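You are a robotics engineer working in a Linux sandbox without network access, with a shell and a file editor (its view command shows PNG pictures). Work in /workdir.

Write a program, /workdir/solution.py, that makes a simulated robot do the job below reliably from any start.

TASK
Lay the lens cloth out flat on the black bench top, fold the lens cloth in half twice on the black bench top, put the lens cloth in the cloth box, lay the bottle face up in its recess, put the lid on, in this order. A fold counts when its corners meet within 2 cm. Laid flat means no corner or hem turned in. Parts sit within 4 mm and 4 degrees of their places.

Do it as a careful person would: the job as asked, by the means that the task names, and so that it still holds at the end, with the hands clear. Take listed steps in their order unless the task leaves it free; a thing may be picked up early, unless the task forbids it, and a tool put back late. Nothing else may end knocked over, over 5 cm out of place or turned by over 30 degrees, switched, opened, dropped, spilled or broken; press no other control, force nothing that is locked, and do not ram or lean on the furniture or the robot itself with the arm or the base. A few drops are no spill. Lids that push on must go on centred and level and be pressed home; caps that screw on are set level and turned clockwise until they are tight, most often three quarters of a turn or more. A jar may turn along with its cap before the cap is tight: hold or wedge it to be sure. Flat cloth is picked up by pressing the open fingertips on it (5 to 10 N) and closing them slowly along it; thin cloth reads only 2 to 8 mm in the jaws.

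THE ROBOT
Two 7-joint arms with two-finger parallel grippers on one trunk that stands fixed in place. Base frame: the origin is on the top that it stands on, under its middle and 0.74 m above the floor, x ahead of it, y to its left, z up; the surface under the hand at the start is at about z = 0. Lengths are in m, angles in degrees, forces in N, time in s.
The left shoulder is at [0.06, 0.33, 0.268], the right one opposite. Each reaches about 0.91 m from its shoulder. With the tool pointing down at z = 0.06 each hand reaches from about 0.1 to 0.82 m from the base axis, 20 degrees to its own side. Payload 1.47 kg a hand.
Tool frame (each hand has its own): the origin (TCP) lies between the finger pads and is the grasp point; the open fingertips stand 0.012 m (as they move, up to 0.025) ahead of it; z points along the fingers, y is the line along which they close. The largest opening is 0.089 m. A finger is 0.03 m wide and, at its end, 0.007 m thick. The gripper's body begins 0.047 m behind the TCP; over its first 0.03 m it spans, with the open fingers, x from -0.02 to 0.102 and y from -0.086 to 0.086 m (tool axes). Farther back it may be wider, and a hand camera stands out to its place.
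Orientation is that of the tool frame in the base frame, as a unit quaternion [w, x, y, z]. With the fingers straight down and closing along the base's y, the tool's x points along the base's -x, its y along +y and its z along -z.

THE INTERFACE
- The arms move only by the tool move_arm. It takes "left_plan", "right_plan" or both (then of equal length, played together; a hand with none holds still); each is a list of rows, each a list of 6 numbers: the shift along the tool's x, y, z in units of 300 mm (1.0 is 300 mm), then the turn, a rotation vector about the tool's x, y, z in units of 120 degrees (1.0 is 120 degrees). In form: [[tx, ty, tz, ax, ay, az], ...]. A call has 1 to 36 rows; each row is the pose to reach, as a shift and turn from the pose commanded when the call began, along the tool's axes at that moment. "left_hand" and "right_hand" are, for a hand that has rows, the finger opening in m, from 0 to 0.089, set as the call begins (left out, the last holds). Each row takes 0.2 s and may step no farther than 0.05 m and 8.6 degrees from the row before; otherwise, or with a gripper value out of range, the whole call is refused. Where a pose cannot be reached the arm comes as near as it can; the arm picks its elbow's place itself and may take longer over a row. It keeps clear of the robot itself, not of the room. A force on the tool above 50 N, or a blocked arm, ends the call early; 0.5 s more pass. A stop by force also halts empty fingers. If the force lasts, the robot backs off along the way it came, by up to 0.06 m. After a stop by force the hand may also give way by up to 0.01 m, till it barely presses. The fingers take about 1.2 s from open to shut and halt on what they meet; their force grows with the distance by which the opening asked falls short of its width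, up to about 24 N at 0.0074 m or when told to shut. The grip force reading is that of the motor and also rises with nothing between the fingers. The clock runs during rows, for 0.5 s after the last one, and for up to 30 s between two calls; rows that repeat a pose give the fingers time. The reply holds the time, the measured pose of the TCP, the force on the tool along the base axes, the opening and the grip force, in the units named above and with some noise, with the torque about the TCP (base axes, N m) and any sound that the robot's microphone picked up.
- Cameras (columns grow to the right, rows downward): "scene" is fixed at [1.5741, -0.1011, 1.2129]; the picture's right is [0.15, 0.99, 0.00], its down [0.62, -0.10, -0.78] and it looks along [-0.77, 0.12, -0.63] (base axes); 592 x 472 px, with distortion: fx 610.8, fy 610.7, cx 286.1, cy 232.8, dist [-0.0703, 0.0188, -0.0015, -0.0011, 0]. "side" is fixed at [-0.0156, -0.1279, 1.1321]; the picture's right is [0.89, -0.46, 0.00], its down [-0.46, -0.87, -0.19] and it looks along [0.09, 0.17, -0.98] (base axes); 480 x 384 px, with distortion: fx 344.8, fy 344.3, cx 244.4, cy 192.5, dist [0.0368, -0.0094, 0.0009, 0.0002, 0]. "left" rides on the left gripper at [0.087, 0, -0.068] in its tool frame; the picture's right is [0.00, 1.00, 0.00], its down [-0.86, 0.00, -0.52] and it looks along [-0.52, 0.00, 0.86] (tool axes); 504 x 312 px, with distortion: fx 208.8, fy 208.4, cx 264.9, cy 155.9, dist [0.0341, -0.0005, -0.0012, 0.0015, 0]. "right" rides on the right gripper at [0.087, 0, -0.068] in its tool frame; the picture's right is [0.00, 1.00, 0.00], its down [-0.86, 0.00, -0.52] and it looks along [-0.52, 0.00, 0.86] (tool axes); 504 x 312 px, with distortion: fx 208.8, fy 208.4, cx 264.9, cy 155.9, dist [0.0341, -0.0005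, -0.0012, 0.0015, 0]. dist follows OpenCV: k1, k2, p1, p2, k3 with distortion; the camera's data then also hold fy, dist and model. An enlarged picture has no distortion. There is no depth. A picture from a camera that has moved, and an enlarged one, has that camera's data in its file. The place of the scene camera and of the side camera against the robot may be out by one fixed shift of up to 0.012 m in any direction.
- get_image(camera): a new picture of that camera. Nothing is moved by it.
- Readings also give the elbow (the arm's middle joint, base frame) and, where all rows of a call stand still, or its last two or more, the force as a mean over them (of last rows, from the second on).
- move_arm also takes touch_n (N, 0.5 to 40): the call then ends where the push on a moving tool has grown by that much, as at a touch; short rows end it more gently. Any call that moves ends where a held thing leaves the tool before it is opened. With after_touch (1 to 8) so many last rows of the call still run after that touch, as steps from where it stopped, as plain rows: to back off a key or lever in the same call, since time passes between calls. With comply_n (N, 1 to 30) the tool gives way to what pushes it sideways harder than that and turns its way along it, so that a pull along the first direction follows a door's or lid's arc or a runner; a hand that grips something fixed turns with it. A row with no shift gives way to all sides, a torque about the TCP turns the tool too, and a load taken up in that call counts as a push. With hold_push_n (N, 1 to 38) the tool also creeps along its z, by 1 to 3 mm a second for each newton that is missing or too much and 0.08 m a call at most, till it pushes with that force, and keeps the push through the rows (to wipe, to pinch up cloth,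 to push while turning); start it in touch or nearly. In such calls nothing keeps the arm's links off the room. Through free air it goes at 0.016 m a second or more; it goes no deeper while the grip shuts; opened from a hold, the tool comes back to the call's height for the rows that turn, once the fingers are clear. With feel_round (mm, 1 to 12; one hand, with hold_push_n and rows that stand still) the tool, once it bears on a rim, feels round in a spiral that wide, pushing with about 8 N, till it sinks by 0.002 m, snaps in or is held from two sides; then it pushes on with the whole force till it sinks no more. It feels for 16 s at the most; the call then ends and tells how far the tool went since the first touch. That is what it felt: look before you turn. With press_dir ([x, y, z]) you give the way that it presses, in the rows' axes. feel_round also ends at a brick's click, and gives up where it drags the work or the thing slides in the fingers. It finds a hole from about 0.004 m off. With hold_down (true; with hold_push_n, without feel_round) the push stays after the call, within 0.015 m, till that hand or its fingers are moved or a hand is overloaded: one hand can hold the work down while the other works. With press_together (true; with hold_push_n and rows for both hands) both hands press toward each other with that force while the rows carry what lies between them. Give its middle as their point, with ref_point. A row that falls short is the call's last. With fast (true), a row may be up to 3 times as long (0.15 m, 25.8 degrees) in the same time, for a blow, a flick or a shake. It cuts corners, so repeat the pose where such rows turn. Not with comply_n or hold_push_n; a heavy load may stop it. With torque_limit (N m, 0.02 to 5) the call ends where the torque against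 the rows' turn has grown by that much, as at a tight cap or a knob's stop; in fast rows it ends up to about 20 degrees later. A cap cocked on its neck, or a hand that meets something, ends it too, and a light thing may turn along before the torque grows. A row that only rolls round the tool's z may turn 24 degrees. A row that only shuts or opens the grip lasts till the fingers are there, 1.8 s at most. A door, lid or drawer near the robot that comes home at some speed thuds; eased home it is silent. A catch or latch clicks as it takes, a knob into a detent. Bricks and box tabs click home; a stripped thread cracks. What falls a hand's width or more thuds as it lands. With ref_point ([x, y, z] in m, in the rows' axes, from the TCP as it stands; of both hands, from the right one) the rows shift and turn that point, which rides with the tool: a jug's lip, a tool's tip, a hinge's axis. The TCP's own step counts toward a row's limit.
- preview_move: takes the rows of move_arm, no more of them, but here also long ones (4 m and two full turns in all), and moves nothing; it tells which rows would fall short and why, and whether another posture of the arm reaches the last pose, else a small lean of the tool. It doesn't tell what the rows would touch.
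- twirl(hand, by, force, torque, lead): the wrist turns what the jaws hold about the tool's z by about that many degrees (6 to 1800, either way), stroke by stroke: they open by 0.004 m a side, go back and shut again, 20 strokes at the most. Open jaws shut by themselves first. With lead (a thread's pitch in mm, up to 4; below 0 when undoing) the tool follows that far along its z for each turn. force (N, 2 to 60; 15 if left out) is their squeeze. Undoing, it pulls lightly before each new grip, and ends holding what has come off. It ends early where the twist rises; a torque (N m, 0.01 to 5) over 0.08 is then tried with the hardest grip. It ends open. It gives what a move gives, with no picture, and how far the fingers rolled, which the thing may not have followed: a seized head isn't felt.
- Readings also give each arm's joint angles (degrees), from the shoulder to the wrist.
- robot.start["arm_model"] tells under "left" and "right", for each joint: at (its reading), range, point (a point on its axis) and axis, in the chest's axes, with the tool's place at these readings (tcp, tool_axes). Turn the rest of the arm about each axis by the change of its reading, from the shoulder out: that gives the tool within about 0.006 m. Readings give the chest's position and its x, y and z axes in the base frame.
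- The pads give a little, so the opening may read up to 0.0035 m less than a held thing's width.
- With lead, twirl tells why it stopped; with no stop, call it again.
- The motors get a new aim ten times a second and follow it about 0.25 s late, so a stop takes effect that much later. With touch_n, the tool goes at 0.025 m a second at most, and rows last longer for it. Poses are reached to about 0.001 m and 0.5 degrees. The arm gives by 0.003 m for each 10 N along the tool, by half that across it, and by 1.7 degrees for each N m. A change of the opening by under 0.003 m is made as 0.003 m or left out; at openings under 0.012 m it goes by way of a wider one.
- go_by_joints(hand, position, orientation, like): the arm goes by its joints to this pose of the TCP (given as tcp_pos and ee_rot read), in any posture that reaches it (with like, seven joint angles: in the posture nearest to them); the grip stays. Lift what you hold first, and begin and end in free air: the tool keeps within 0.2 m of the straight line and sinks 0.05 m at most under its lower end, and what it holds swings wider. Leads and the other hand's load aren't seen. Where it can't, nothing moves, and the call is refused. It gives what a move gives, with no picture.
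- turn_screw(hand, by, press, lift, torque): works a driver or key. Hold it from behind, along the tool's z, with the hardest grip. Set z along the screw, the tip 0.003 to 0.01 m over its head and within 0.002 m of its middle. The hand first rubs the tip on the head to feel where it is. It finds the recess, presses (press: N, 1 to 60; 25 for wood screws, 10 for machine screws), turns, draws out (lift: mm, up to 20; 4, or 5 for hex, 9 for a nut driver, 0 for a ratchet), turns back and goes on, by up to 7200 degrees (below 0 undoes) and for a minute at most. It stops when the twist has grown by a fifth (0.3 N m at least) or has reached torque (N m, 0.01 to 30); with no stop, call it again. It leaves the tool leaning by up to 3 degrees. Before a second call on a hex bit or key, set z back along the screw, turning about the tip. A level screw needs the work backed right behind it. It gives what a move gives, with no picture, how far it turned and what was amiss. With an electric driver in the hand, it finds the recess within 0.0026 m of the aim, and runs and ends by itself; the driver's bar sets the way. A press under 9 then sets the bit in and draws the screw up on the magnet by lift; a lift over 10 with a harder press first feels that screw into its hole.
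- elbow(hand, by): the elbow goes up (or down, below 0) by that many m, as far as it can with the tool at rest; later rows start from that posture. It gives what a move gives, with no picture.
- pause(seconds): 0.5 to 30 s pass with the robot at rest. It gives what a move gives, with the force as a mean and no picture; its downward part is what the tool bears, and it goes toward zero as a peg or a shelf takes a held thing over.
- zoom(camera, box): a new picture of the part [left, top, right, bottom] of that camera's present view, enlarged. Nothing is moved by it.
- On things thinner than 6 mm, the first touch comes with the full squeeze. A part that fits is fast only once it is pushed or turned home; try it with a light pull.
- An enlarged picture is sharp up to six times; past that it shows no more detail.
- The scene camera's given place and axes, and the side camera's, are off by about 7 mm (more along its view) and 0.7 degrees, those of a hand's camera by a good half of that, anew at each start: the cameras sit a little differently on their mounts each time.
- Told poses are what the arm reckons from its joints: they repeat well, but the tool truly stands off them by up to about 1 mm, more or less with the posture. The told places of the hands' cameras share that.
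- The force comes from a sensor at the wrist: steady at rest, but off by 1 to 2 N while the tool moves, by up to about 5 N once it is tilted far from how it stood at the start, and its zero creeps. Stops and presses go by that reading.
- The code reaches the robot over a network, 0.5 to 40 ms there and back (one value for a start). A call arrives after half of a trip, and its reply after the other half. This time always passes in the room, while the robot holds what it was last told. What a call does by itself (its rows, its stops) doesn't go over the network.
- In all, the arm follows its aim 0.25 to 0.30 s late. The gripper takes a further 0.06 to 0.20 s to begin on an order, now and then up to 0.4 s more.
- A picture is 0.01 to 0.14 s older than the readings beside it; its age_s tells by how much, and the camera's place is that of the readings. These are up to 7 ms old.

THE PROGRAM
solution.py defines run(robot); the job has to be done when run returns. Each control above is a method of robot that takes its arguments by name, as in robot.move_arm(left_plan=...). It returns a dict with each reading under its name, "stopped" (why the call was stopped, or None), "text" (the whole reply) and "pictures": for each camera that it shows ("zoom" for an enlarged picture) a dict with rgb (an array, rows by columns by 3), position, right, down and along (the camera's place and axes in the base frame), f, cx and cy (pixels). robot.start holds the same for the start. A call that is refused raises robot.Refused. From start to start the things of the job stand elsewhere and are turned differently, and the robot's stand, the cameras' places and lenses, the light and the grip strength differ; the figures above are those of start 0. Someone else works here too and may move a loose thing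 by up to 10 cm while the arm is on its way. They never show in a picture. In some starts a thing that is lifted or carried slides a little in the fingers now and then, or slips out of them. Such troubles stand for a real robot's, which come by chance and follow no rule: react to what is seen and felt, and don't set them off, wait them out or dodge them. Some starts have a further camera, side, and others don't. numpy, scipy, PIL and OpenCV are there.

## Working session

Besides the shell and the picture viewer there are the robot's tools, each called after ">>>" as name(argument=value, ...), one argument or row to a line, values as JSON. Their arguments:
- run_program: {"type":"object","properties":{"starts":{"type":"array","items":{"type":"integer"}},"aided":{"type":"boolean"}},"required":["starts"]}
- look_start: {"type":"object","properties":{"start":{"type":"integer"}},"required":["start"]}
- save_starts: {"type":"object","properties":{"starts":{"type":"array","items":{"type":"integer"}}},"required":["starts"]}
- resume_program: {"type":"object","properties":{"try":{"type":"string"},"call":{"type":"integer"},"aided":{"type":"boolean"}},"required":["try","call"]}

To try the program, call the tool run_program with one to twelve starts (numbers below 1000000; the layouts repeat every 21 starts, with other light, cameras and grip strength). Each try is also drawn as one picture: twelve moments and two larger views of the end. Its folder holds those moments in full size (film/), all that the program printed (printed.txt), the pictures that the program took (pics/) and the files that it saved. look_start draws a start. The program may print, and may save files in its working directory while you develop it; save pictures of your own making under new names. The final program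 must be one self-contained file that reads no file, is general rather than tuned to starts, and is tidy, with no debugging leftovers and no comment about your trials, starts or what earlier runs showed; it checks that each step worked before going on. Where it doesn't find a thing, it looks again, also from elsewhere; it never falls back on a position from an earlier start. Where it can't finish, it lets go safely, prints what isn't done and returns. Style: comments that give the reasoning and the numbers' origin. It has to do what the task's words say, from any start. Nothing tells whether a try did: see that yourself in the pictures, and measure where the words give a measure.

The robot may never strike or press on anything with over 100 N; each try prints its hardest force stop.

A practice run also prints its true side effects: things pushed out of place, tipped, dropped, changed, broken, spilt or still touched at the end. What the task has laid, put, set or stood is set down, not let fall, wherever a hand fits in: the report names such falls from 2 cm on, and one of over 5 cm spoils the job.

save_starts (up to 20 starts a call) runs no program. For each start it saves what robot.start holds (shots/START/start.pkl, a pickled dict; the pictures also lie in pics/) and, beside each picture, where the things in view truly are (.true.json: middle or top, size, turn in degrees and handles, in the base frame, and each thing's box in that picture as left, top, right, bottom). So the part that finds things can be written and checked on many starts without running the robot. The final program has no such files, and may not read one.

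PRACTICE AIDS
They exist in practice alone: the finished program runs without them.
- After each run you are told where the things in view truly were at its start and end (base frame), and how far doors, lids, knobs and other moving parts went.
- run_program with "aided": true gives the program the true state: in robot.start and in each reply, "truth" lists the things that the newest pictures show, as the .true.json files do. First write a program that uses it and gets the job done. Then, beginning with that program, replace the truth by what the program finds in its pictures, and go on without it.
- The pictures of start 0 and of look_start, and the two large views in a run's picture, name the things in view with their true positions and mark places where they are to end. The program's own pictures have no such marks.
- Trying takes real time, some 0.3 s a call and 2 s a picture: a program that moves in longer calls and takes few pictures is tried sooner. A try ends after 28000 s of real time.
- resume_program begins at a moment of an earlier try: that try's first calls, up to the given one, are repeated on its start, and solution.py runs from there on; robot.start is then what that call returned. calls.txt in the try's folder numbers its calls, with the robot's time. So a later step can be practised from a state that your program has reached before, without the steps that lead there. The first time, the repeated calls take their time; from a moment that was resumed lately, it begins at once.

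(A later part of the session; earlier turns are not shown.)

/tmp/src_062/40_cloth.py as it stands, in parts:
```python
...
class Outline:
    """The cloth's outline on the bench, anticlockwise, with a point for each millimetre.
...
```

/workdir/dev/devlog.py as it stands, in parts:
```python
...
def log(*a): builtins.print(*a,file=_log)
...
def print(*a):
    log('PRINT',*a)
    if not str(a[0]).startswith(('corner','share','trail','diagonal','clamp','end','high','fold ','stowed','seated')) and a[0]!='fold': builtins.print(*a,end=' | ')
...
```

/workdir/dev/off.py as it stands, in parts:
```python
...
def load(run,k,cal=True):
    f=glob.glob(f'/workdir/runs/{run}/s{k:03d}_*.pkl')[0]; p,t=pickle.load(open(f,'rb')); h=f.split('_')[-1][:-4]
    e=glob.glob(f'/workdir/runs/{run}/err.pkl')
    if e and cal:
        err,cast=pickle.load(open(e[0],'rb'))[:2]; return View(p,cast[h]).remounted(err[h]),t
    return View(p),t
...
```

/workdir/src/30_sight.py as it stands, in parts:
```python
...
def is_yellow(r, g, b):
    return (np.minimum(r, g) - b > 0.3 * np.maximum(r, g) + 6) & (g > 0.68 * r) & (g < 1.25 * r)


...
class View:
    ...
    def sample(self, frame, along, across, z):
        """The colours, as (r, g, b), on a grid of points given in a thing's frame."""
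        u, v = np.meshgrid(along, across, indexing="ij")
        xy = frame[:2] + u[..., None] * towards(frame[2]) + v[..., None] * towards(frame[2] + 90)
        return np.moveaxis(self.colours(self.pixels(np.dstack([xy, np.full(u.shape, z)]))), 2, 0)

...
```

```bash
cd /workdir && sed -n 50,275p src/60_job.py
```

```text
        if not clear(bottle):
            # The room that is left lies round the right column; the bench ends 0.955 right of the box.
            arm = self.arms.arm["right"]
            spots = [np.r_[arm.shoulder[:2] + radius * towards(heading), heading + askew] for radius in (0.16, 0.19, 0.22)
                     for heading in range(-90, 91, 10) for askew in (0, bottle[2] - arm.heading(bottle))]
            spots = [spot for spot in spots if spot[1] > self.things[BOX][1] - 0.88 and clear(spot, 0.01)
                     and apart(spot, BOTTLE.size, self.things[LID], LID.size) > 0.01]
            self.porter.shift(BOTTLE, sorted(spots, key=lambda spot: dist(spot[:2], bottle[:2])), clear)
        if lid_goes:
            self.porter.shift(LID, [lid_aside], lambda frame: apart(frame, LID.size, *zone) > -0.005)

    def take_stock(self):
        """Someone has moved something: measures all things anew, and clears the cloth's place again."""
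        self.surprises += 1
        for hand, thing in (("right", LID), ("right", BOTTLE), ("left", BOX)):
            self.porter.locate(thing, hand)
        self.make_room()

    # ------------------------------------------------------------ handling cloth
    def holds(self, *hands):
        return self.arms.rehearsing or all(EMPTY < self.arms.opening(h) < 0.012 for h in hands)

    def see_cloth(self, xy=None, height=0.44):
        """The outline of the whole cloth, seen from above."""
        looks = [("right", self.place if xy is None else xy)] + [(h, np.array(place)) for h in HANDS for place in SEARCH[h][:2]]
        for hand, place in looks:
            try:
                for _ in range(4):
                    self.arms.park(other(hand))
                    view = self.eyes.look(hand, place, height, 0.26, 0)
                    if self.surprises < 2 and not self.porter.accounts_for(view):
                        self.take_stock()
                        continue
                    outline = Outline(view)
                    if outline.true.mean() > 0.97 or dist(outline.middle, place) < 0.03:
                        return outline
                    place = outline.middle
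            except Trouble as trouble:
                print(f"looking for the cloth: {trouble}")
        raise Trouble("the cloth is not to be seen")

    def _closing_yaw(self, hand, xy, inward):
        """Closing along inward, with the cloth towards the other hand's side if the wrist allows."""
        yaw = inward + 90 * SIDE[hand]
        return yaw if abs(wrap(yaw - self.arms.arm[hand].heading(xy))) < 125 else yaw + 180

    def pinch(self, spots, opening):
        """Presses the open fingertips on the cloth ({hand: (xy, yaw)}), closes them slowly, and lifts
        a little. Returns whether all hands hold."""
        arms = self.arms
        poses = {h: arms.grasp_pose(h, xy, yaw) for h, (xy, yaw) in spots.items()}
        hands = list(poses)
        arms.move({h: [raised(q, 0.09), raised(q, 0.04)] for h, q in poses.items()}, grip=opening)
        arms.move({h: raised(q, 0.02) for h, q in poses.items()}, exact=True, touch_n=4)
        arms.grip(hands, opening, rest=2, hold_push_n=8)
        for narrower in (0.03, 0.014, 0.0):
            self._squeeze(hands, narrower, hold_push_n=8)
        # A finger that drags on the bare bench spends part of the squeeze; a second try gets it all.
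        weak = [h for h in hands if arms.now[h + "_grip_force"] < 12 and self.holds(h)]
        if weak:
            self._squeeze(weak, 0.009)
            self._squeeze(weak, 0.0)
        try:
            arms.rise(hands, 0.05)
        except Slip:
            return False
        return self.holds(*hands)

    def _squeeze(self, hands, opening, **options):
        try:
            self.arms.grip(hands, opening, **options)
        except Slip:  # cloth that bunches up between the fingers is taken for a loss
            self.arms.grip(hands, opening, **options)

    def take(self, hand, tip, bites=BITES):
        """Pinches the cloth at that tip. Returns the tip as it was last seen."""
        for bite, opening in bites:
            yaw = self._closing_yaw(hand, tip.xy, tip.inward)
            view = self.eyes.look(hand, tip.xy, 0.21, 0.09, yaw)
            if not self.arms.rehearsing:
                closer = Outline(view).farthest(tip.inward + 180, tip.xy)
                if dist(closer.xy, tip.xy) > 0.041:
                    raise Trouble("the cloth has moved")
                tip = closer if abs(wrap(closer.inward - tip.inward)) < 25 else closer._replace(inward=tip.inward)
            xy = tip.xy + bite * towards(tip.inward)
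            if self.pinch({hand: (xy, self._closing_yaw(hand, xy, tip.inward))}, opening):
                return tip
            self.let_go(hand)
        raise Trouble("the cloth could not be pinched")

    def let_go(self, *hands):
        self.arms.grip(hands, 0.04)
        self.arms.rise(hands, 0.12, fast=True)

    def wipe_off(self, ways):
        """Lets go and strokes the pinched fold out, each hand along its bearing."""
        arms = self.arms
        arms.grip(list(ways), 0.03)
        strokes = {}
        for h in ways:
            stroke = [arms.arm[h].eased(shifted(arms.at(h), t * towards(ways[h]))) for t in np.linspace(0, 0.035, 4)]
            strokes[h] = [raised(q, touch_height(q, 0.03) + 0.003) for q in stroke]
        arms.move(strokes)
        arms.rise(list(ways), 0.12, fast=True)

    def stretch(self, pair, first, last):
        """Parts the hands (pair(half span) gives their poses) until the cloth pulls, which it does all at
        once. Returns half the span at which it was last slack."""
        arms = self.arms
        forces = []
        for half in np.arange(first, last, 0.005):
            poses = pair(half)
            arms.move(poses, rest=2)
            if arms.rehearsing:
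                continue
            between = unit(poses["left"][:3] - poses["right"][:3])
            forces.append(np.subtract(arms.now["right_mean force"], arms.now["left_mean force"]) @ between / 2)
            if forces[-1] - forces[0] > 0.9:
                break
        if not self.holds(*HANDS):
            raise Slip("the cloth has slipped")
        return half - 0.005

    # ------------------------------------------------------------ laying it flat
    def pinchable(self, hand, xy):
        """Whether that hand can get its fingers down there, clear of the other things."""
        if xy[0] > BENCH_FRONT or self.arms.arm[other(hand)].radius(xy) < 0.17:
            return False
        if any(outside(xy[None], frame, *thing.size[:2])[0] < 0.03 for thing, frame in self.things.items()):
            return False
        return 0.17 < self.arms.arm[hand].radius(xy) < 0.70 and np.hypot(*xy) > 0.14

    def fetch(self, outline):
        """If the cloth lies in its compartment of the box, the left hand lifts it out. Returns whether it did."""
        arms, box = self.arms, self.things[BOX]
        spots = [box[:2] + (COMPARTMENT + along) * towards(box[2]) + across * towards(box[2] + 90)
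                 for along, across in product((0, -0.05, 0.05), repeat=2)]
        depths = [cv2.pointPolygonTest(outline.points.astype(np.float32), tuple(spot), True) for spot in spots]
        if max(depths) < 0.01:
            return False
        spot = spots[np.argmax(np.minimum(depths, 0.03))]
        arms.park("right")
        arms.hop("left", pose(spot, 0.14, box[2]))
        with arms.working_on(BOX):
            if not self.pinch({"left": (spot, box[2])}, 0.04):
                self.let_go("left")
                raise Slip("the cloth could not be pinched")
            arms.rise(["left"], 0.38, step=0.02)
        return True

    def first_hold(self, outline, preferred):
        """Takes the cloth by its most outstanding tip. Returns the hand that has it."""
        if self.fetch(outline):
            return "left"
        choices = [(dist(tip.xy, outline.middle) - 0.001 * tip.angle - 0.1 * abs(self.arms.arm[h].radius(tip.xy) - 0.4)
                    + 0.05 * (h == preferred), h, tip)
                   for tip in outline.tips(170) for h in HANDS if self.pinchable(h, tip.xy + 0.02 * towards(tip.inward))]
        for _, hand, tip in sorted(choices, key=lambda choice: -choice[0]):
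            try:
                self.arms.park(other(hand))
                self.take(hand, tip)
                return hand
            except Trouble as trouble:
                print(f"taking the cloth: {trouble}")
                self.recover()
        raise Trouble("no tip of the cloth is in reach")

    def drape(self, hand):
        """Lets the cloth hang from the hand and trails it down on the bench, so that what hung lowest,
        which is a corner, becomes its tail."""
        arms, y, side = self.arms, self.place[1], SIDE[hand]
        way = [pose((0.37, y + side * out), z) for out, z in ((-0.14, 0.47), (0.08, 0.32), (0.24, 0.17), (0.34, 0.095))]
        here = arms.at(hand)
        arms.move({hand: [raised(here, max(here[2], 0.12)), raised(way[0], max(here[2], 0.25))]})
        arms.move({hand: way[0]}, step=0.016, rest=3)  # slowly, or it leaves the bench swinging
        arms.move({hand: way[1:]})
        if not self.holds(hand):
            raise Slip("the cloth has slipped")

    def unfurl(self, outline):
        """From any state to one with a free hem. One hand gets a corner, the other a point on a hem near
        the opposite corner. The cloth hangs folded along the line between them; as that misses the
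        diagonal, the larger part juts out with two neighbouring corners when it is laid down.
        Returns where the first hand's corner lies."""
        arms = self.arms
        keeper = "right" if self.place[1] > -0.04 else "left"  # it will end the farther from its column
        hand = self.first_hold(outline, other(keeper))
        for trails in range(6):
            self.drape(hand)
            outline = Outline(self.eyes.look(other(hand), np.array([0.36, self.place[1] - SIDE[hand] * 0.03]), 0.38, 0.25, 0))
            tail = int(np.argmax(np.linalg.norm(outline.points - arms.at(hand)[:2], axis=1)))
            axis = outline.points[tail] - arms.at(hand)[:2]
            length = np.linalg.norm(axis)
            print("trail", hand, round(length, 3))
            # only from a corner does the cloth trail much longer than a hem
            if hand == keeper and length > (0.35 if trails < 2 else 0.27):
                break
            self.let_go(hand)
            arms.park(hand)
            hand = other(hand)
            # A short trail is still bundled up. With both fingers well on it, the pinch gets its top layer only.
            self.take(hand, outline.tip(tail), BITES if length > 0.2 else BITES[::-1])
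        else:
            raise Trouble("the cloth stays bundled up")
        beside = (tail + np.r_[-80:-55, 55:80]) % len(outline.points)
        sideways = np.abs((outline.points[beside] - outline.points[tail]) @ left_of(unit(axis)))
        self.take(other(hand), outline.tip(beside[np.argmax(sideways)]), bites=BITES[1:])
        apex = 35 * SIDE[hand]
        middle = self.place - [0.055, 0.03 * (hand == "left")]

        def pair(half, ahead=0.22, z=0.32):
            return {h: pose(middle + ahead * towards(apex) + half * towards(apex + 90 * SIDE[h]), z, apex) for h in HANDS}

        arms.move({h: [raised(arms.at(h), 0.14), pair(0.13)[h]] for h in HANDS})
        half = self.stretch(pair, 0.13, 0.21)
        print("diagonal", round(2 * half, 3))
        arms.move({h: [pair(half, ahead, z)[h] for ahead, z in ((0.25, 0.29), (0.19, 0.24), (0.02, 0.07), (0, 0.04))] for h in HANDS})
        self.let_go(*HANDS)
        return arms.at(hand)[:2]

    def hems(self, tips, flaws, nearly_flat):
        """The hems to lift the cloth by, the best first, each as ({hand: corner}, (way, quarter turns)). The cloth keeps the
        same face up, or the pinched corners would be left turned over: so it is laid towards the robot
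        (way -1) or away from it (way 1) as it lies beyond the hem or before it. The corners that end at
        the front pass over the bench's edge, which cures most flaws."""
        choices = []
```

View /tmp/a.png

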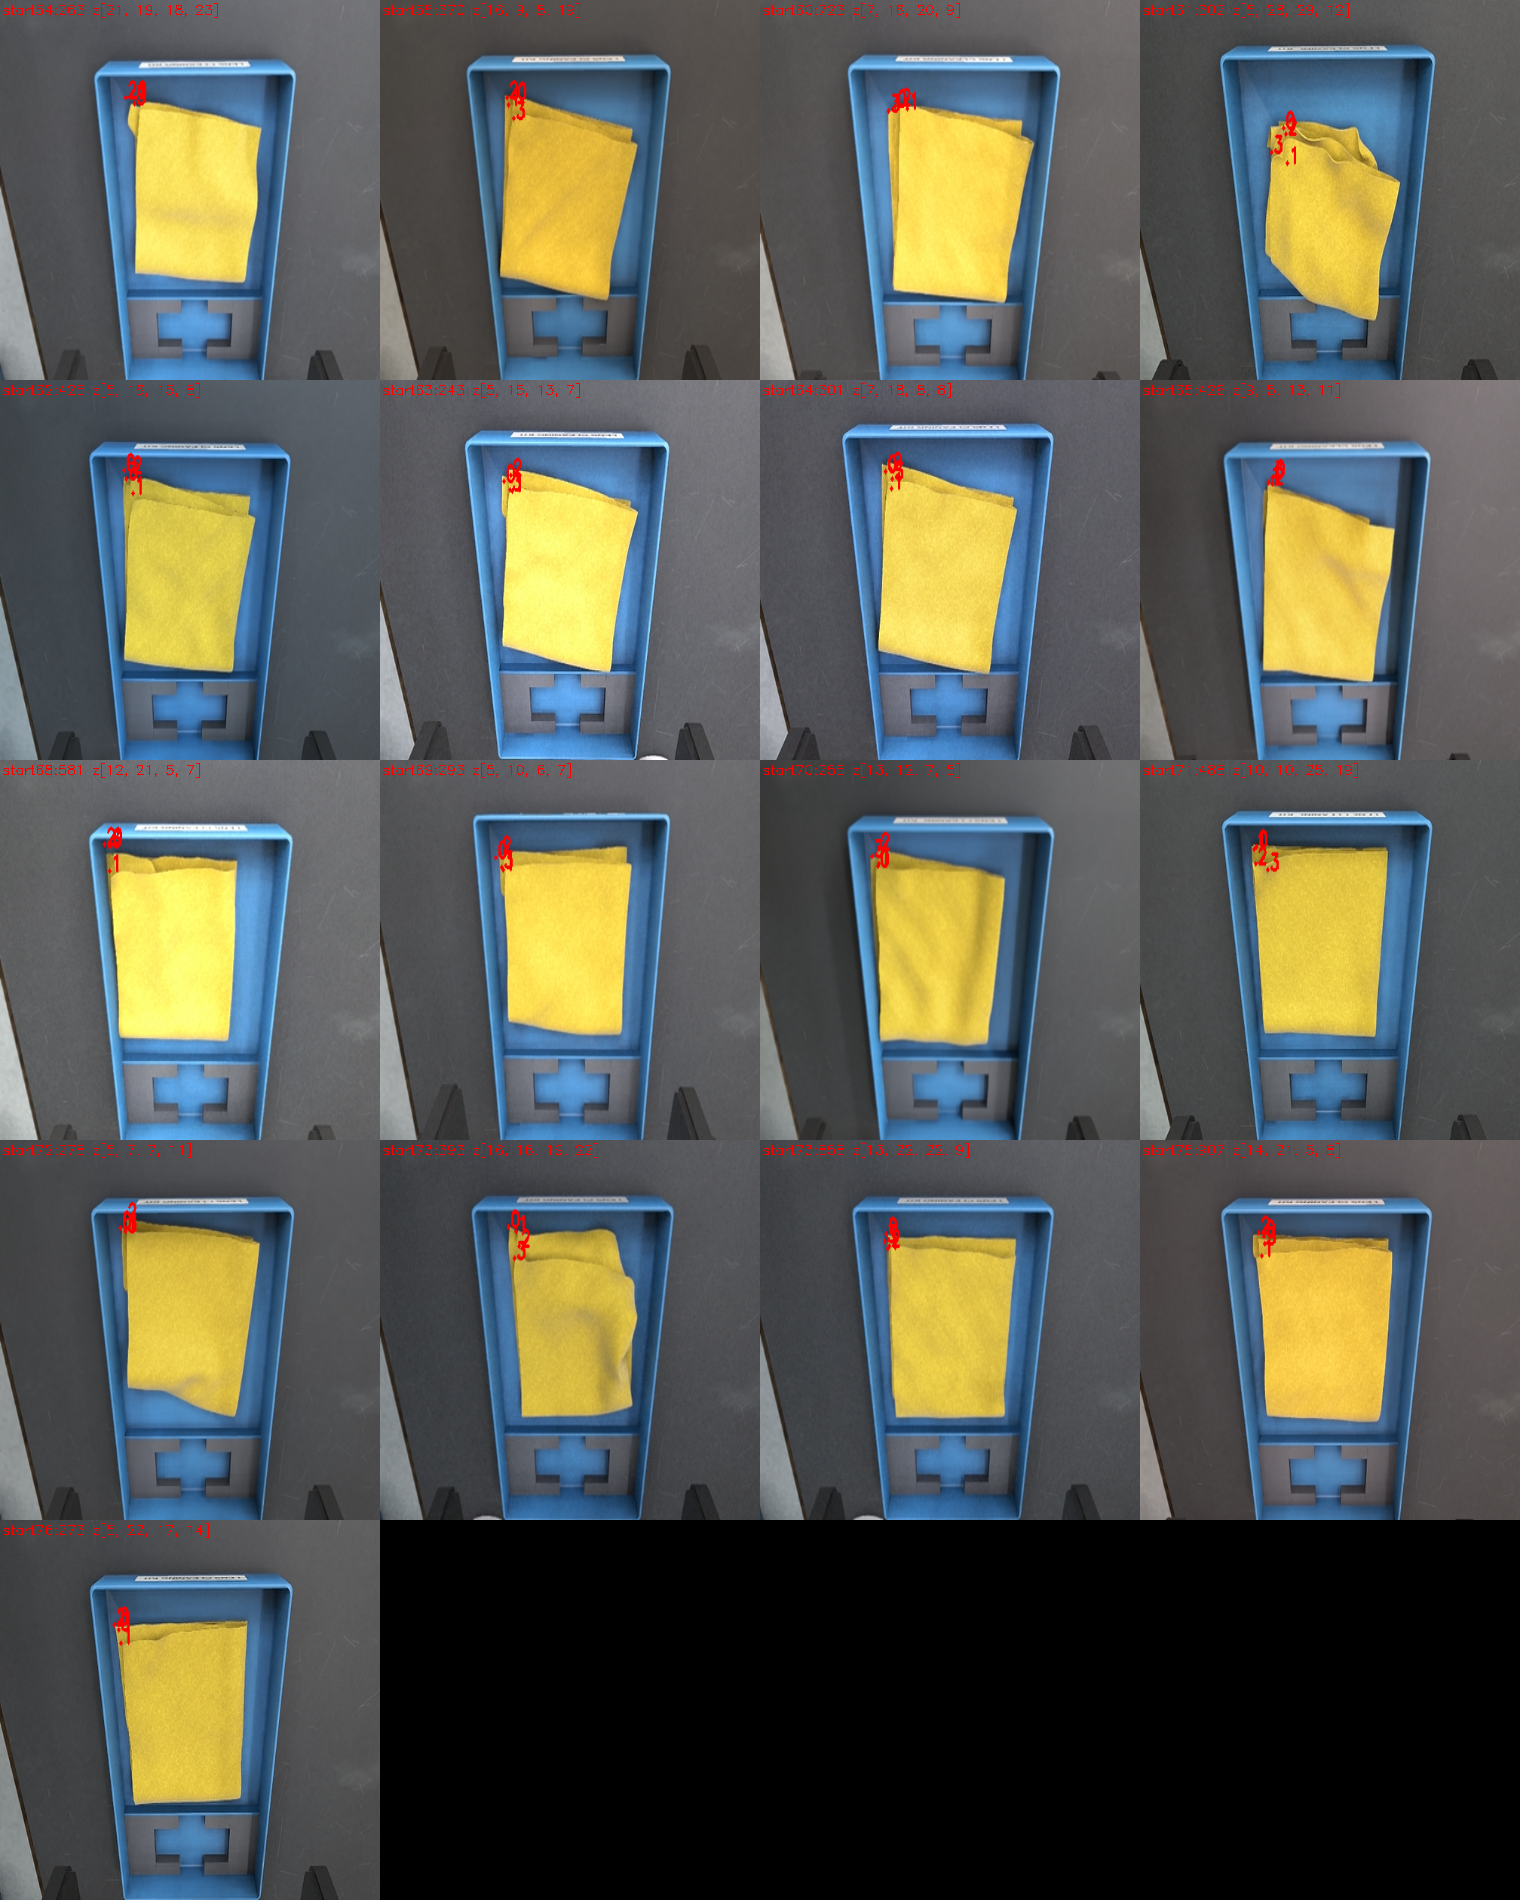

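```bash
cd /workdir && cat dev/t44.py dev/t45.py dev/t30.py dev/near.py dev/crop.py dev/off.py dev/ed.py; ls runs | tail -40; grep -E "STATE|BEGIN|PRINT" runs/063_start77/log.txt | head -40
```

```text
exec(open('/workdir/dev/off.py').read())
import re
for run in sys.argv[1:]:
    print('==',run); L=open(f'runs/{run}/log.txt').read().split('\n'); c=None; out=''
    for l in L:
        if l.startswith('   cloth'):
            v=eval(l[9:l.index(']]')+2]); c=np.array(v); top=float(l.split()[-1]); op=l.split()[-3]
        if l.startswith('STATE'):
            o=sorted(range(4),key=lambda j:(c[j,0]<c[:,0].mean(),c[j,1]<c[:,1].mean()))
            out+='\n#%s %s '%tuple(l.split()[1:3])
            if float(op)>0.9: out+='%s z%s top%d d%d,%d '%(o,(c[o,2]*1e3).round().astype(int).tolist(),top*1e3,445.5-1e3*dist(c[o[0],:2],c[o[3],:2]),445.5-1e3*dist(c[o[1],:2],c[o[2],:2]))
        if l.startswith('PRINT corner'):
            p=[float(x) for x in re.findall(r'-?\d+\.?\d*',l)]; j=np.argmin(np.linalg.norm(c[o,:2]-p[:2],axis=1))
            out+='%s:%d/%d '%(['FL','FR','NL','NR'][j],p[2],p[3])
        if l.startswith('BEGIN') and 'tend' not in l: out+=l.split()[1]+' '
        if l.startswith('PRINT way'): out+=l[6:]+' '
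    print(out)
exec(open('/workdir/dev/off.py').read())
import re
for run in sorted(sum([glob.glob('runs/%s_start*'%a) for a in sys.argv[1:]],[])):
    L=open(run+'/log.txt').read().split('\n'); c=None; out=run[9:]+' '; held={}; t=0; cur=''; started=False; n=0
    for l in L:
        if l.startswith('[#'): t=float(l.split()[1][:-1]); cur=l
        if l.startswith('   cloth'):
            c=np.array(eval(l[9:l.index(']]')+2])); top=float(l.split()[-1]); op=float(l.split()[-3])
        m=re.match(r'\s+(left|right) \[(.*?)\] F .* w ([\d.]+) ',l)
        if m and started:
            h=m.group(1); p=np.array(m.group(2).split(),float); w=float(m.group(3))
            if h not in held and "'hold_push_n': 8" in cur and 0.001<w<0.008 and "_hand': 0.0" in cur:
                d=np.linalg.norm(c[:,:2]-p[:2],axis=1); j=int(d.argmin()); held[h]=(j,d[j],t,w)
            elif h in held and w>0.02:
                j,d,t0,w0=held.pop(h); out+='%s%s(%d,%ds) '%(h[0],j if d<0.045 else '-',d*1e3,t-t0)
        if l.startswith('BEGIN'):
            started=started or 'unfurl' in l
            if 'unfurl' in l: out+='U: '
            if 'first_fold' in l: out+='FOLD'; break
        if l.startswith('PRINT way'): out+='S%s: '%l.split()[2]
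        if l.startswith('BEGIN tend') and not out.endswith('] '):
            o=sorted(range(4),key=lambda j:(c[j,0]<c[:,0].mean(),c[j,1]<c[:,1].mean())); mid=(c[0,:2]+c[2,:2])/2
            out+='\n     %s z%s short1,3[%d,%d] '%(o,(c[:,2]*1e3).round().astype(int).tolist(),222.7-1e3*dist(c[1,:2],mid),222.7-1e3*dist(c[3,:2],mid)); n+=1
            if n==2: break
    print(out)
import re,sys
for s in sys.argv[2:]:
    print('==',s); out=[]
    for l in open(f'runs/{sys.argv[1]}_start{s}/log.txt'):
        if l.startswith('STATE'): out.append('\n#%s %s'%tuple(l.split()[1:3]))
        elif l.startswith('PRINT share'):
            v=re.findall(r'-?\d+\.?\d*',l); out.append('s%s str%d g%s e%s'%(v[0],float(v[1])*1e3,','.join(x.rstrip('.') for x in v[2:6]),','.join(x.rstrip('.') for x in v[6:])) if float(v[0])>0.75 else 's'+v[0])
        elif l.startswith('BEGIN'): out.append(l.split()[1])
        elif l.startswith('PRINT'): out.append(re.sub(r'\s+',' ',l[6:70]))
    print(' '.join(out))
exec(open('/workdir/dev/off.py').read())
# close-ups: run:call -> raw zoom pictures with the true corners
ims=[]
for a in sys.argv[1:]:
    run,k=a.split(':'); im=cv2.imread(glob.glob(f'runs/{run}/s{int(k):03d}_*.png')[0]); v,t=load(run,int(k))
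    c=np.array(t['lens cloth']['own_corners']); im=cv2.resize(im,(380,380))
    cv2.putText(im,a[4:]+' z'+str((c[:,2]*1e3).round().astype(int).tolist()),(2,14),0,0.45,(0,0,255)); ims.append(im)
while len(ims)%4: ims.append(ims[0]*0)
cv2.imwrite('/tmp/a.png',np.vstack([np.hstack(ims[i:i+4]) for i in range(0,len(ims),4)]))
exec(open('/workdir/dev/off.py').read())
ims=[]
for a in sys.argv[1:]:
    run,k=a.split(':'); v,t=load(run,int(k)); o=Outline(v); c=np.array(t['lens cloth']['own_corners'])
    al=np.arange(0.56,0.14,-0.001)+0; ac=np.arange(0.21,-0.21,-0.001)
    im=np.ascontiguousarray(np.clip(np.moveaxis(v.sample(np.array([0,o.middle[1],0.]),al,ac,0.002),0,2),0,255).astype(np.uint8))
    g=im.astype(float); m=np.median(g[is_yellow(*np.moveaxis(g,2,0))],axis=0); y=is_yellow(*np.moveaxis(g,2,0)); im[y]=np.clip(m+(g[y]-m)*3,0,255)
    for x in c: cv2.circle(im,(int((0.21-x[1]+o.middle[1])*1000),int((0.56-x[0])*1000)),2,(255,0,0),-1); cv2.putText(im,'%d'%(x[2]*1000),(int((0.21-x[1]+o.middle[1])*1000)+5,int((0.56-x[0])*1000)),0,0.4,(255,255,255))
    cv2.putText(im,a[4:],(2,12),0,0.45,(255,0,0)); ims.append(cv2.resize(im,(380,380)))
while len(ims)%4: ims.append(ims[0]*0)
cv2.imwrite('/tmp/a.png',np.vstack([np.hstack(ims[i:i+4]) for i in range(0,len(ims),4)])[:,:,::-1])
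import pickle,numpy as np,glob,json,sys
for f in sorted(glob.glob('/workdir/src/*.py')): exec(open(f).read())
np.set_printoptions(precision=4,suppress=True,linewidth=200)
def load(run,k,cal=True):
    f=glob.glob(f'/workdir/runs/{run}/s{k:03d}_*.pkl')[0]; p,t=pickle.load(open(f,'rb')); h=f.split('_')[-1][:-4]
    e=glob.glob(f'/workdir/runs/{run}/err.pkl')
    if e and cal:
        err,cast=pickle.load(open(e[0],'rb'))[:2]; return View(p,cast[h]).remounted(err[h]),t
    return View(p),t
def ortho(v,F,a,b,z,res=0.00025,grid=0.01):
    al=np.arange(a[0],a[1],res); ac=np.arange(b[0],b[1],res)
    im=np.ascontiguousarray(np.clip(np.moveaxis(v.sample(np.array(F,float),al,ac,z),0,2),0,255).astype(np.uint8))
    for x in np.arange(np.ceil(a[0]/grid),a[1]/grid-.01):
        r=int(round((x*grid-a[0])/res)); im[r,::6]=(255,0,0); cv2.putText(im,'%d'%(x*grid*1000),(2,r),0,0.35,(255,255,0))
    for y in np.arange(np.ceil(b[0]/grid),b[1]/grid-.01):
        c=int(round((y*grid-b[0])/res)); im[::6,c]=(255,0,0); cv2.putText(im,'%d'%(y*grid*1000),(c,12),0,0.35,(255,255,0))
    return im
def edit(p,pairs):
    s=open(p).read()
    for a,b,new in pairs:
        i=s.index(a); j=s.index(b,i) if b else i+len(a)
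        s=s[:i]+new+s[j:]
    open(p,'w').write(s)
058_start2
059_start2
060_start42
060_start43
060_start44
060_start45
060_start46
060_start47
060_start48
060_start49
060_start50
060_start51
060_start52
060_start53
061_start21
062_start54
062_start55
062_start56
062_start57
062_start58
062_start59
062_start60
062_start61
062_start62
062_start63
062_start64
062_start65
063_start66
063_start67
063_start68
063_start69
063_start70
063_start71
063_start72
063_start73
063_start74
063_start75
063_start76
063_start77
064_start70
PRINT moving the lid: stopped in row 17 (right hand): the held thing left the tool; the commanded pose is now the measured one
STATE 59 0.19
PRINT share 0.17 stray 0.084 [301.  91.  13. 265.] [  5.  20.  43. -74.]
BEGIN unfurl 59
PRINT trail left 0.298
PRINT trail right 0.295
PRINT trail left 0.285
PRINT trail right 0.33
PRINT diagonal 0.28
STATE 157 0.45
PRINT share 0.44 stray 0.096 [  0.   8.  86. 239.] [  22.  -53. -126.  124.]
PRINT way -1 -1
BEGIN spread 158
STATE 218 0.49
PRINT share 0.50 stray 0.077 [ 29.  32. 137. 115.] [  68.   65. -291.   36.]
PRINT way 1 0
BEGIN spread 219
PRINT looking for the cloth: the cloth is not in view
STATE 261 0.42
PRINT share 0.02 stray 0.031 [261. 400. 277.  10.] [ 0. -2.  5.  3.]
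BEGIN unfurl 261
PRINT taking the cloth: the cloth has moved
PRINT taking the cloth: the cloth has moved
PRINT laying the cloth flat: no tip of the cloth is in reach
PRINT looking for the cloth: the cloth is not in view
STATE 274 0.42
PRINT share 0.03 stray 0.032 [397. 203.   5. 261.] [-89. -52.  20.  -4.]
BEGIN unfurl 274
PRINT taking the cloth: stopped in row 5 (left hand): the force on the tool passed its limit at 50 N (the readings are from after the stop); the commanded pose is now the measured one
PRINT clearing the left hand: stopped (left hand): the force on the tool passed its limit at 50 N (the readings are from after the stop); the commanded pose is now the measured one
PRINT clearing the left hand: stopped (left hand): the force on the tool passed its limit at 51 N (the readings are from after the stop); the commanded pose is now the measured one
PRINT taking the cloth: stopped (left hand): the force on the tool passed its limit at 58 N (the readings are from after the stop); the commanded pose is now the measured one
PRINT clearing the left hand: stopped (left hand): the held thing left the tool; the commanded pose is now the measured one
PRINT taking the cloth: the cloth has moved
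PRINT taking the cloth: the cloth has moved
PRINT laying the cloth flat: no tip of the cloth is in reach
PRINT looking for the cloth: the cloth is not in view
STATE 300 0.42
PRINT share 0.03 stray 0.020 [394. 816.  70. 229.] [108. 632.  44. -98.]
BEGIN unfurl 300
```

```bash
cd /workdir && cat > dev/t47.py <<'E'
exec(open('/workdir/dev/off.py').read())
# depth of the true corners inside the outline (mm) and z at each see_cloth after a spread / draw
import re
for run in sorted(sum([glob.glob('runs/%s_start*'%a) for a in sys.argv[1:]],[])):
    L=open(run+'/log.txt').read().split('\n'); last=''; out=run[9:]
    for l in L:
        if l.startswith('BEGIN'): last=l.split()[1]
        if l.startswith('PRINT way'): way=l[10:]
        if l.startswith('BEGIN first_fold'): break
        if l.startswith('STATE') and last in('spread','draw'):
            k=int(l.split()[1]); op=float(l.split()[2])
            try: v,t=load(run[5:],k); o=Outline(v)
            except Exception as e: continue
            if o.share<0.8: continue
            c=np.array(t['lens cloth']['own_corners']); od=sorted(range(4),key=lambda j:(c[j,0]<c[:,0].mean(),c[j,1]<c[:,1].mean()))
            d=[cv2.pointPolygonTest(o.points.astype(np.float32),tuple(c[j,:2]),True)*1e3 for j in od]
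            if last=='spread': out+='\n   S%s #%d '%(way,k)
            out+=' | '+' '.join('%d:%d/%d'%(j,x,c[j,2]*1e3) for j,x in list(zip(od,d))[(2 if c[:,2].min()<-0.002 else 0):])
            last=''
    print(out)
E
python3 dev/t47.py 062 063
```

```text
start54
   S1 -70 #162  | 2:-1/1 1:1/1 | 3:-1/1 0:0/3 2:-1/1 1:0/1
start55 | 2:0/1 1:-3/1 | 3:4/11 0:-2/1 2:0/1 1:-3/1 | 3:3/11 0:-2/1 2:0/1 1:-4/1
   S1 8 #250  | 2:0/1 1:-2/1 | 3:3/10 0:-1/1 2:0/1 1:-3/1
start56
   S1 -86 #272  | 2:-2/1 1:18/19 | 3:1/10 0:0/4 2:-1/1 1:19/20
   S1 -96 #317  | 3:2/10 2:0/1 | 0:2/12 1:9/24 3:3/10 2:2/1 | 0:1/13 1:14/22 3:2/10 2:0/1
   S1 -2 #410  | 3:2/10 2:0/1 | 0:1/12 1:9/26 3:2/10 2:1/1 | 0:2/13 1:8/26 3:2/10 2:1/1 | 0:0/12 1:15/15 3:1/9 2:1/1 | 0:2/14 1:12/15 3:1/9 2:0/1 | 0:1/14 1:12/15 3:1/9 2:1/1 | 0:-1/4 1:12/13 3:1/9 2:1/1 | 0:-1/4 1:12/13 3:1/9 2:1/1
   S1 4 #632  | 3:1/9 2:1/3 | 0:1/13 1:14/14 3:0/8 2:1/3 | 0:2/13 1:14/14 3:1/9 2:1/3 | 0:0/7 1:0/4 3:2/10 2:1/3
start57
   S1 -10 #237  | 2:-2/1 1:7/17 | 3:0/1 0:1/6 2:-3/1 1:8/17
start58 | 1:-2/1 2:0/1 0:6/1 3:2/8
   S1 1 #281  | 0:-1/1 3:10/18 | 1:-1/1 2:0/1 0:0/2 3:5/12
start59
   S-1 71 #217  | 2:2/10 3:0/1 | 1:10/14 0:-1/1 2:3/9 3:0/1 | 1:11/14 0:-1/1 2:3/9 3:-1/1 | 1:10/13 0:-1/1 2:4/9 3:-1/1 | 1:9/12 0:-1/1 2:4/9 3:-1/1
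start60 | 1:3/9 2:1/7 | 1:3/9 2:1/7 | 0:-1/1 3:0/1 1:3/9 2:1/7 | 0:-1/1 3:0/1 1:3/9 2:1/7
start61
   S1 -81 #167  | 0:-1/1 3:-1/1 | 1:5/14 2:0/1 0:0/1 3:-2/1
start62 | 2:-1/1 3:0/4 1:2/9 0:1/2
   S1 89 #305  | 0:2/10 3:1/4 | 1:0/10 2:0/1 0:3/10 3:1/4
start63
   S1 -85 #142  | 0:0/3 3:-1/1 | 1:0/6 2:0/1 0:0/4 3:0/1
start64
   S1 -82 #183  | 0:0/1 3:0/3 | 1:2/9 2:0/5 0:0/1 3:0/3
start65 | 1:0/9 2:-2/1 0:0/1 3:9/1 | 1:0/9 2:-2/1 0:8/2 3:5/2
   S-1 -1 #220  | 0:8/1 3:7/2 | 1:1/9 2:-1/1 0:8/1 3:8/3 | 2:-1/1 3:1/1 1:2/9 0:6/3
   S1 0 #307  | 1:3/10 0:0/1 | 2:-1/1 3:-2/1 1:3/9 0:0/1
start66 | 0:-1/1 3:0/1 1:-1/1 2:4/10 | 0:-1/1 3:0/1 1:-1/1 2:3/9 | 3:-1/1 2:0/4 0:0/1 1:5/1 | 0:-2/-2 3:0/1 1:0/1 2:2/6 | 0:-1/2 3:0/1 1:0/1 2:2/6
start67 | 3:3/16 2:-1/8 0:4/14 1:-1/1 | 3:4/16 2:0/8 0:4/14 1:0/2 | 3:3/16 2:0/8 0:5/14 1:0/2
start68 | 3:-2/1 0:0/1 | 2:0/7 1:6/19 3:-1/1 0:0/1 | 2:0/7 1:8/21 3:-2/1 0:1/1 | 2:0/7 1:8/21 3:-1/1 0:0/1
   S1 -1 #336  | 2:0/9 3:1/4 | 1:8/14 0:0/1 2:0/9 3:1/3 | 1:8/14 0:0/1 2:0/9 3:2/3 | 1:8/15 0:0/1 2:0/8 3:2/3 | 1:0/11 0:0/1 2:0/8 3:1/3
start69 | 1:1/1 2:-1/5 0:-1/1 3:-3/1 | 1:1/1 2:0/5 0:-1/1 3:-3/1
start70
   S1 1 #134  | 3:0/1 2:-1/1 | 0:0/1 1:0/1 3:0/1 2:-2/1 | 0:0/1 1:0/1 3:0/1 2:-2/1
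start71
   S1 -1 #149  | 0:-3/1 3:9/1 | 1:-2/1 2:0/1 0:-3/1 3:11/1
   S1 0 #245  | 0:-3/1 3:10/1 | 1:-1/1 2:1/1 0:-3/1 3:11/1 | 1:-1/1 2:0/1 0:-3/1 3:11/1
   S1 -1 #366  | 1:-1/1 0:0/1 | 2:-2/1 3:1/1 1:-1/1 0:0/1
start72
   S1 -1 #139  | 0:0/1 1:0/1 | 3:0/1 2:2/10 0:-1/1 1:0/1 | 3:0/1 2:0/4 0:-1/1 1:0/1
start73
   S1 0 #272  | 0:1/3 1:0/1 | 3:-2/1 2:-2/2 0:1/3 1:0/1 | 3:-1/1 2:-1/2 0:1/3 1:0/1
start74
   S1 -1 #203  | 0:1/1 1:0/1 | 3:5/18 2:-2/1 0:4/8 1:-1/1 | 3:7/11 2:-3/1 0:4/7 1:0/1
   S1 0 #317  | 0:1/1 1:11/1 | 3:7/18 2:-2/1 0:2/3 1:14/1 | 3:7/11 2:-3/1 0:2/1 1:14/1
   S1 -1 #462  | 3:11/12 0:2/9 | 2:-2/1 1:-3/1 3:11/11 0:0/6
   S1 1 #567  | 0:3/7 1:12/1 | 3:4/15 2:-3/1 0:3/9 1:13/1 | 3:1/14 2:-3/1 0:3/6 1:11/1 | 3:8/19 2:-3/1 0:4/9 1:13/1 | 3:9/19 2:-2/1 0:4/8 1:12/1
   S1 0 #750  | 0:3/6 1:12/1 | 3:6/18 2:-3/1 0:4/8 1:14/1 | 0:-1/5 3:5/18 1:14/1 2:0/1 | 0:-1/5 3:7/12 1:14/1 2:0/1 | 0:-2/2 3:2/15 1:13/1 2:0/1 | 0:-2/2 3:2/15 1:13/1 2:0/1
start75 | 3:2/1 2:0/12 0:-1/2 1:0/9 | 3:2/1 2:1/12 0:-1/2 1:0/9 | 3:2/1 2:1/12 0:0/2 1:0/9
start76
   S-1 1 #137  | 0:2/10 3:2/7 | 1:9/20 2:0/1 0:3/11 3:1/5
start77
```

```bash
cd /workdir && cat > dev/t48.py <<'E'
exec(open('/workdir/dev/off.py').read())
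items=[]
for run in sorted(sum([glob.glob('runs/%s_start*'%a) for a in sys.argv[1:]],[])):
    L=open(run+'/log.txt').read().split('\n'); last=''; k=None; ways=[]
    for l in L:
        if l.startswith('PRINT diagonal'): last='d'
        if l.startswith('STATE') and last=='d': k=int(l.split()[1]); last='s'
        if l.startswith('PRINT way') and last=='s': items.append((run[5:],k,l[10:])); break
ims=[]
for run,k,w in items[:20]:
    v,t=load(run,k); o=Outline(v); c=np.array(t['lens cloth']['own_corners'])
    al=np.arange(0.58,0.10,-0.0015); ac=np.arange(0.24,-0.24,-0.0015)
    im=np.ascontiguousarray(np.clip(np.moveaxis(v.sample(np.array([0,o.middle[1],0.]),al,ac,0.002),0,2),0,255).astype(np.uint8))
    g=im.astype(float); y=is_yellow(*np.moveaxis(g,2,0)); m=np.median(g[y],axis=0); im[y]=np.clip(m+(g[y]-m)*3,0,255)
    for j,x in enumerate(c):
        p=(int((0.24-x[1]+o.middle[1])/0.0015),int((0.58-x[0])/0.0015)); cv2.circle(im,p,2,(255,0,0),-1); cv2.putText(im,'%d:%d'%(j,x[2]*1000),(p[0]+5,p[1]),0,0.4,(255,255,255))
    cv2.putText(im,run[4:]+' way '+w,(2,12),0,0.45,(255,0,0)); ims.append(cv2.resize(im,(320,320)))
while len(ims)%5: ims.append(ims[0]*0)
cv2.imwrite('/tmp/a.png',np.vstack([np.hstack(ims[i:i+5]) for i in range(0,len(ims),5)])[:,:,::-1])
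E
python3 dev/t48.py 063 062
```

```text
(no output)
```

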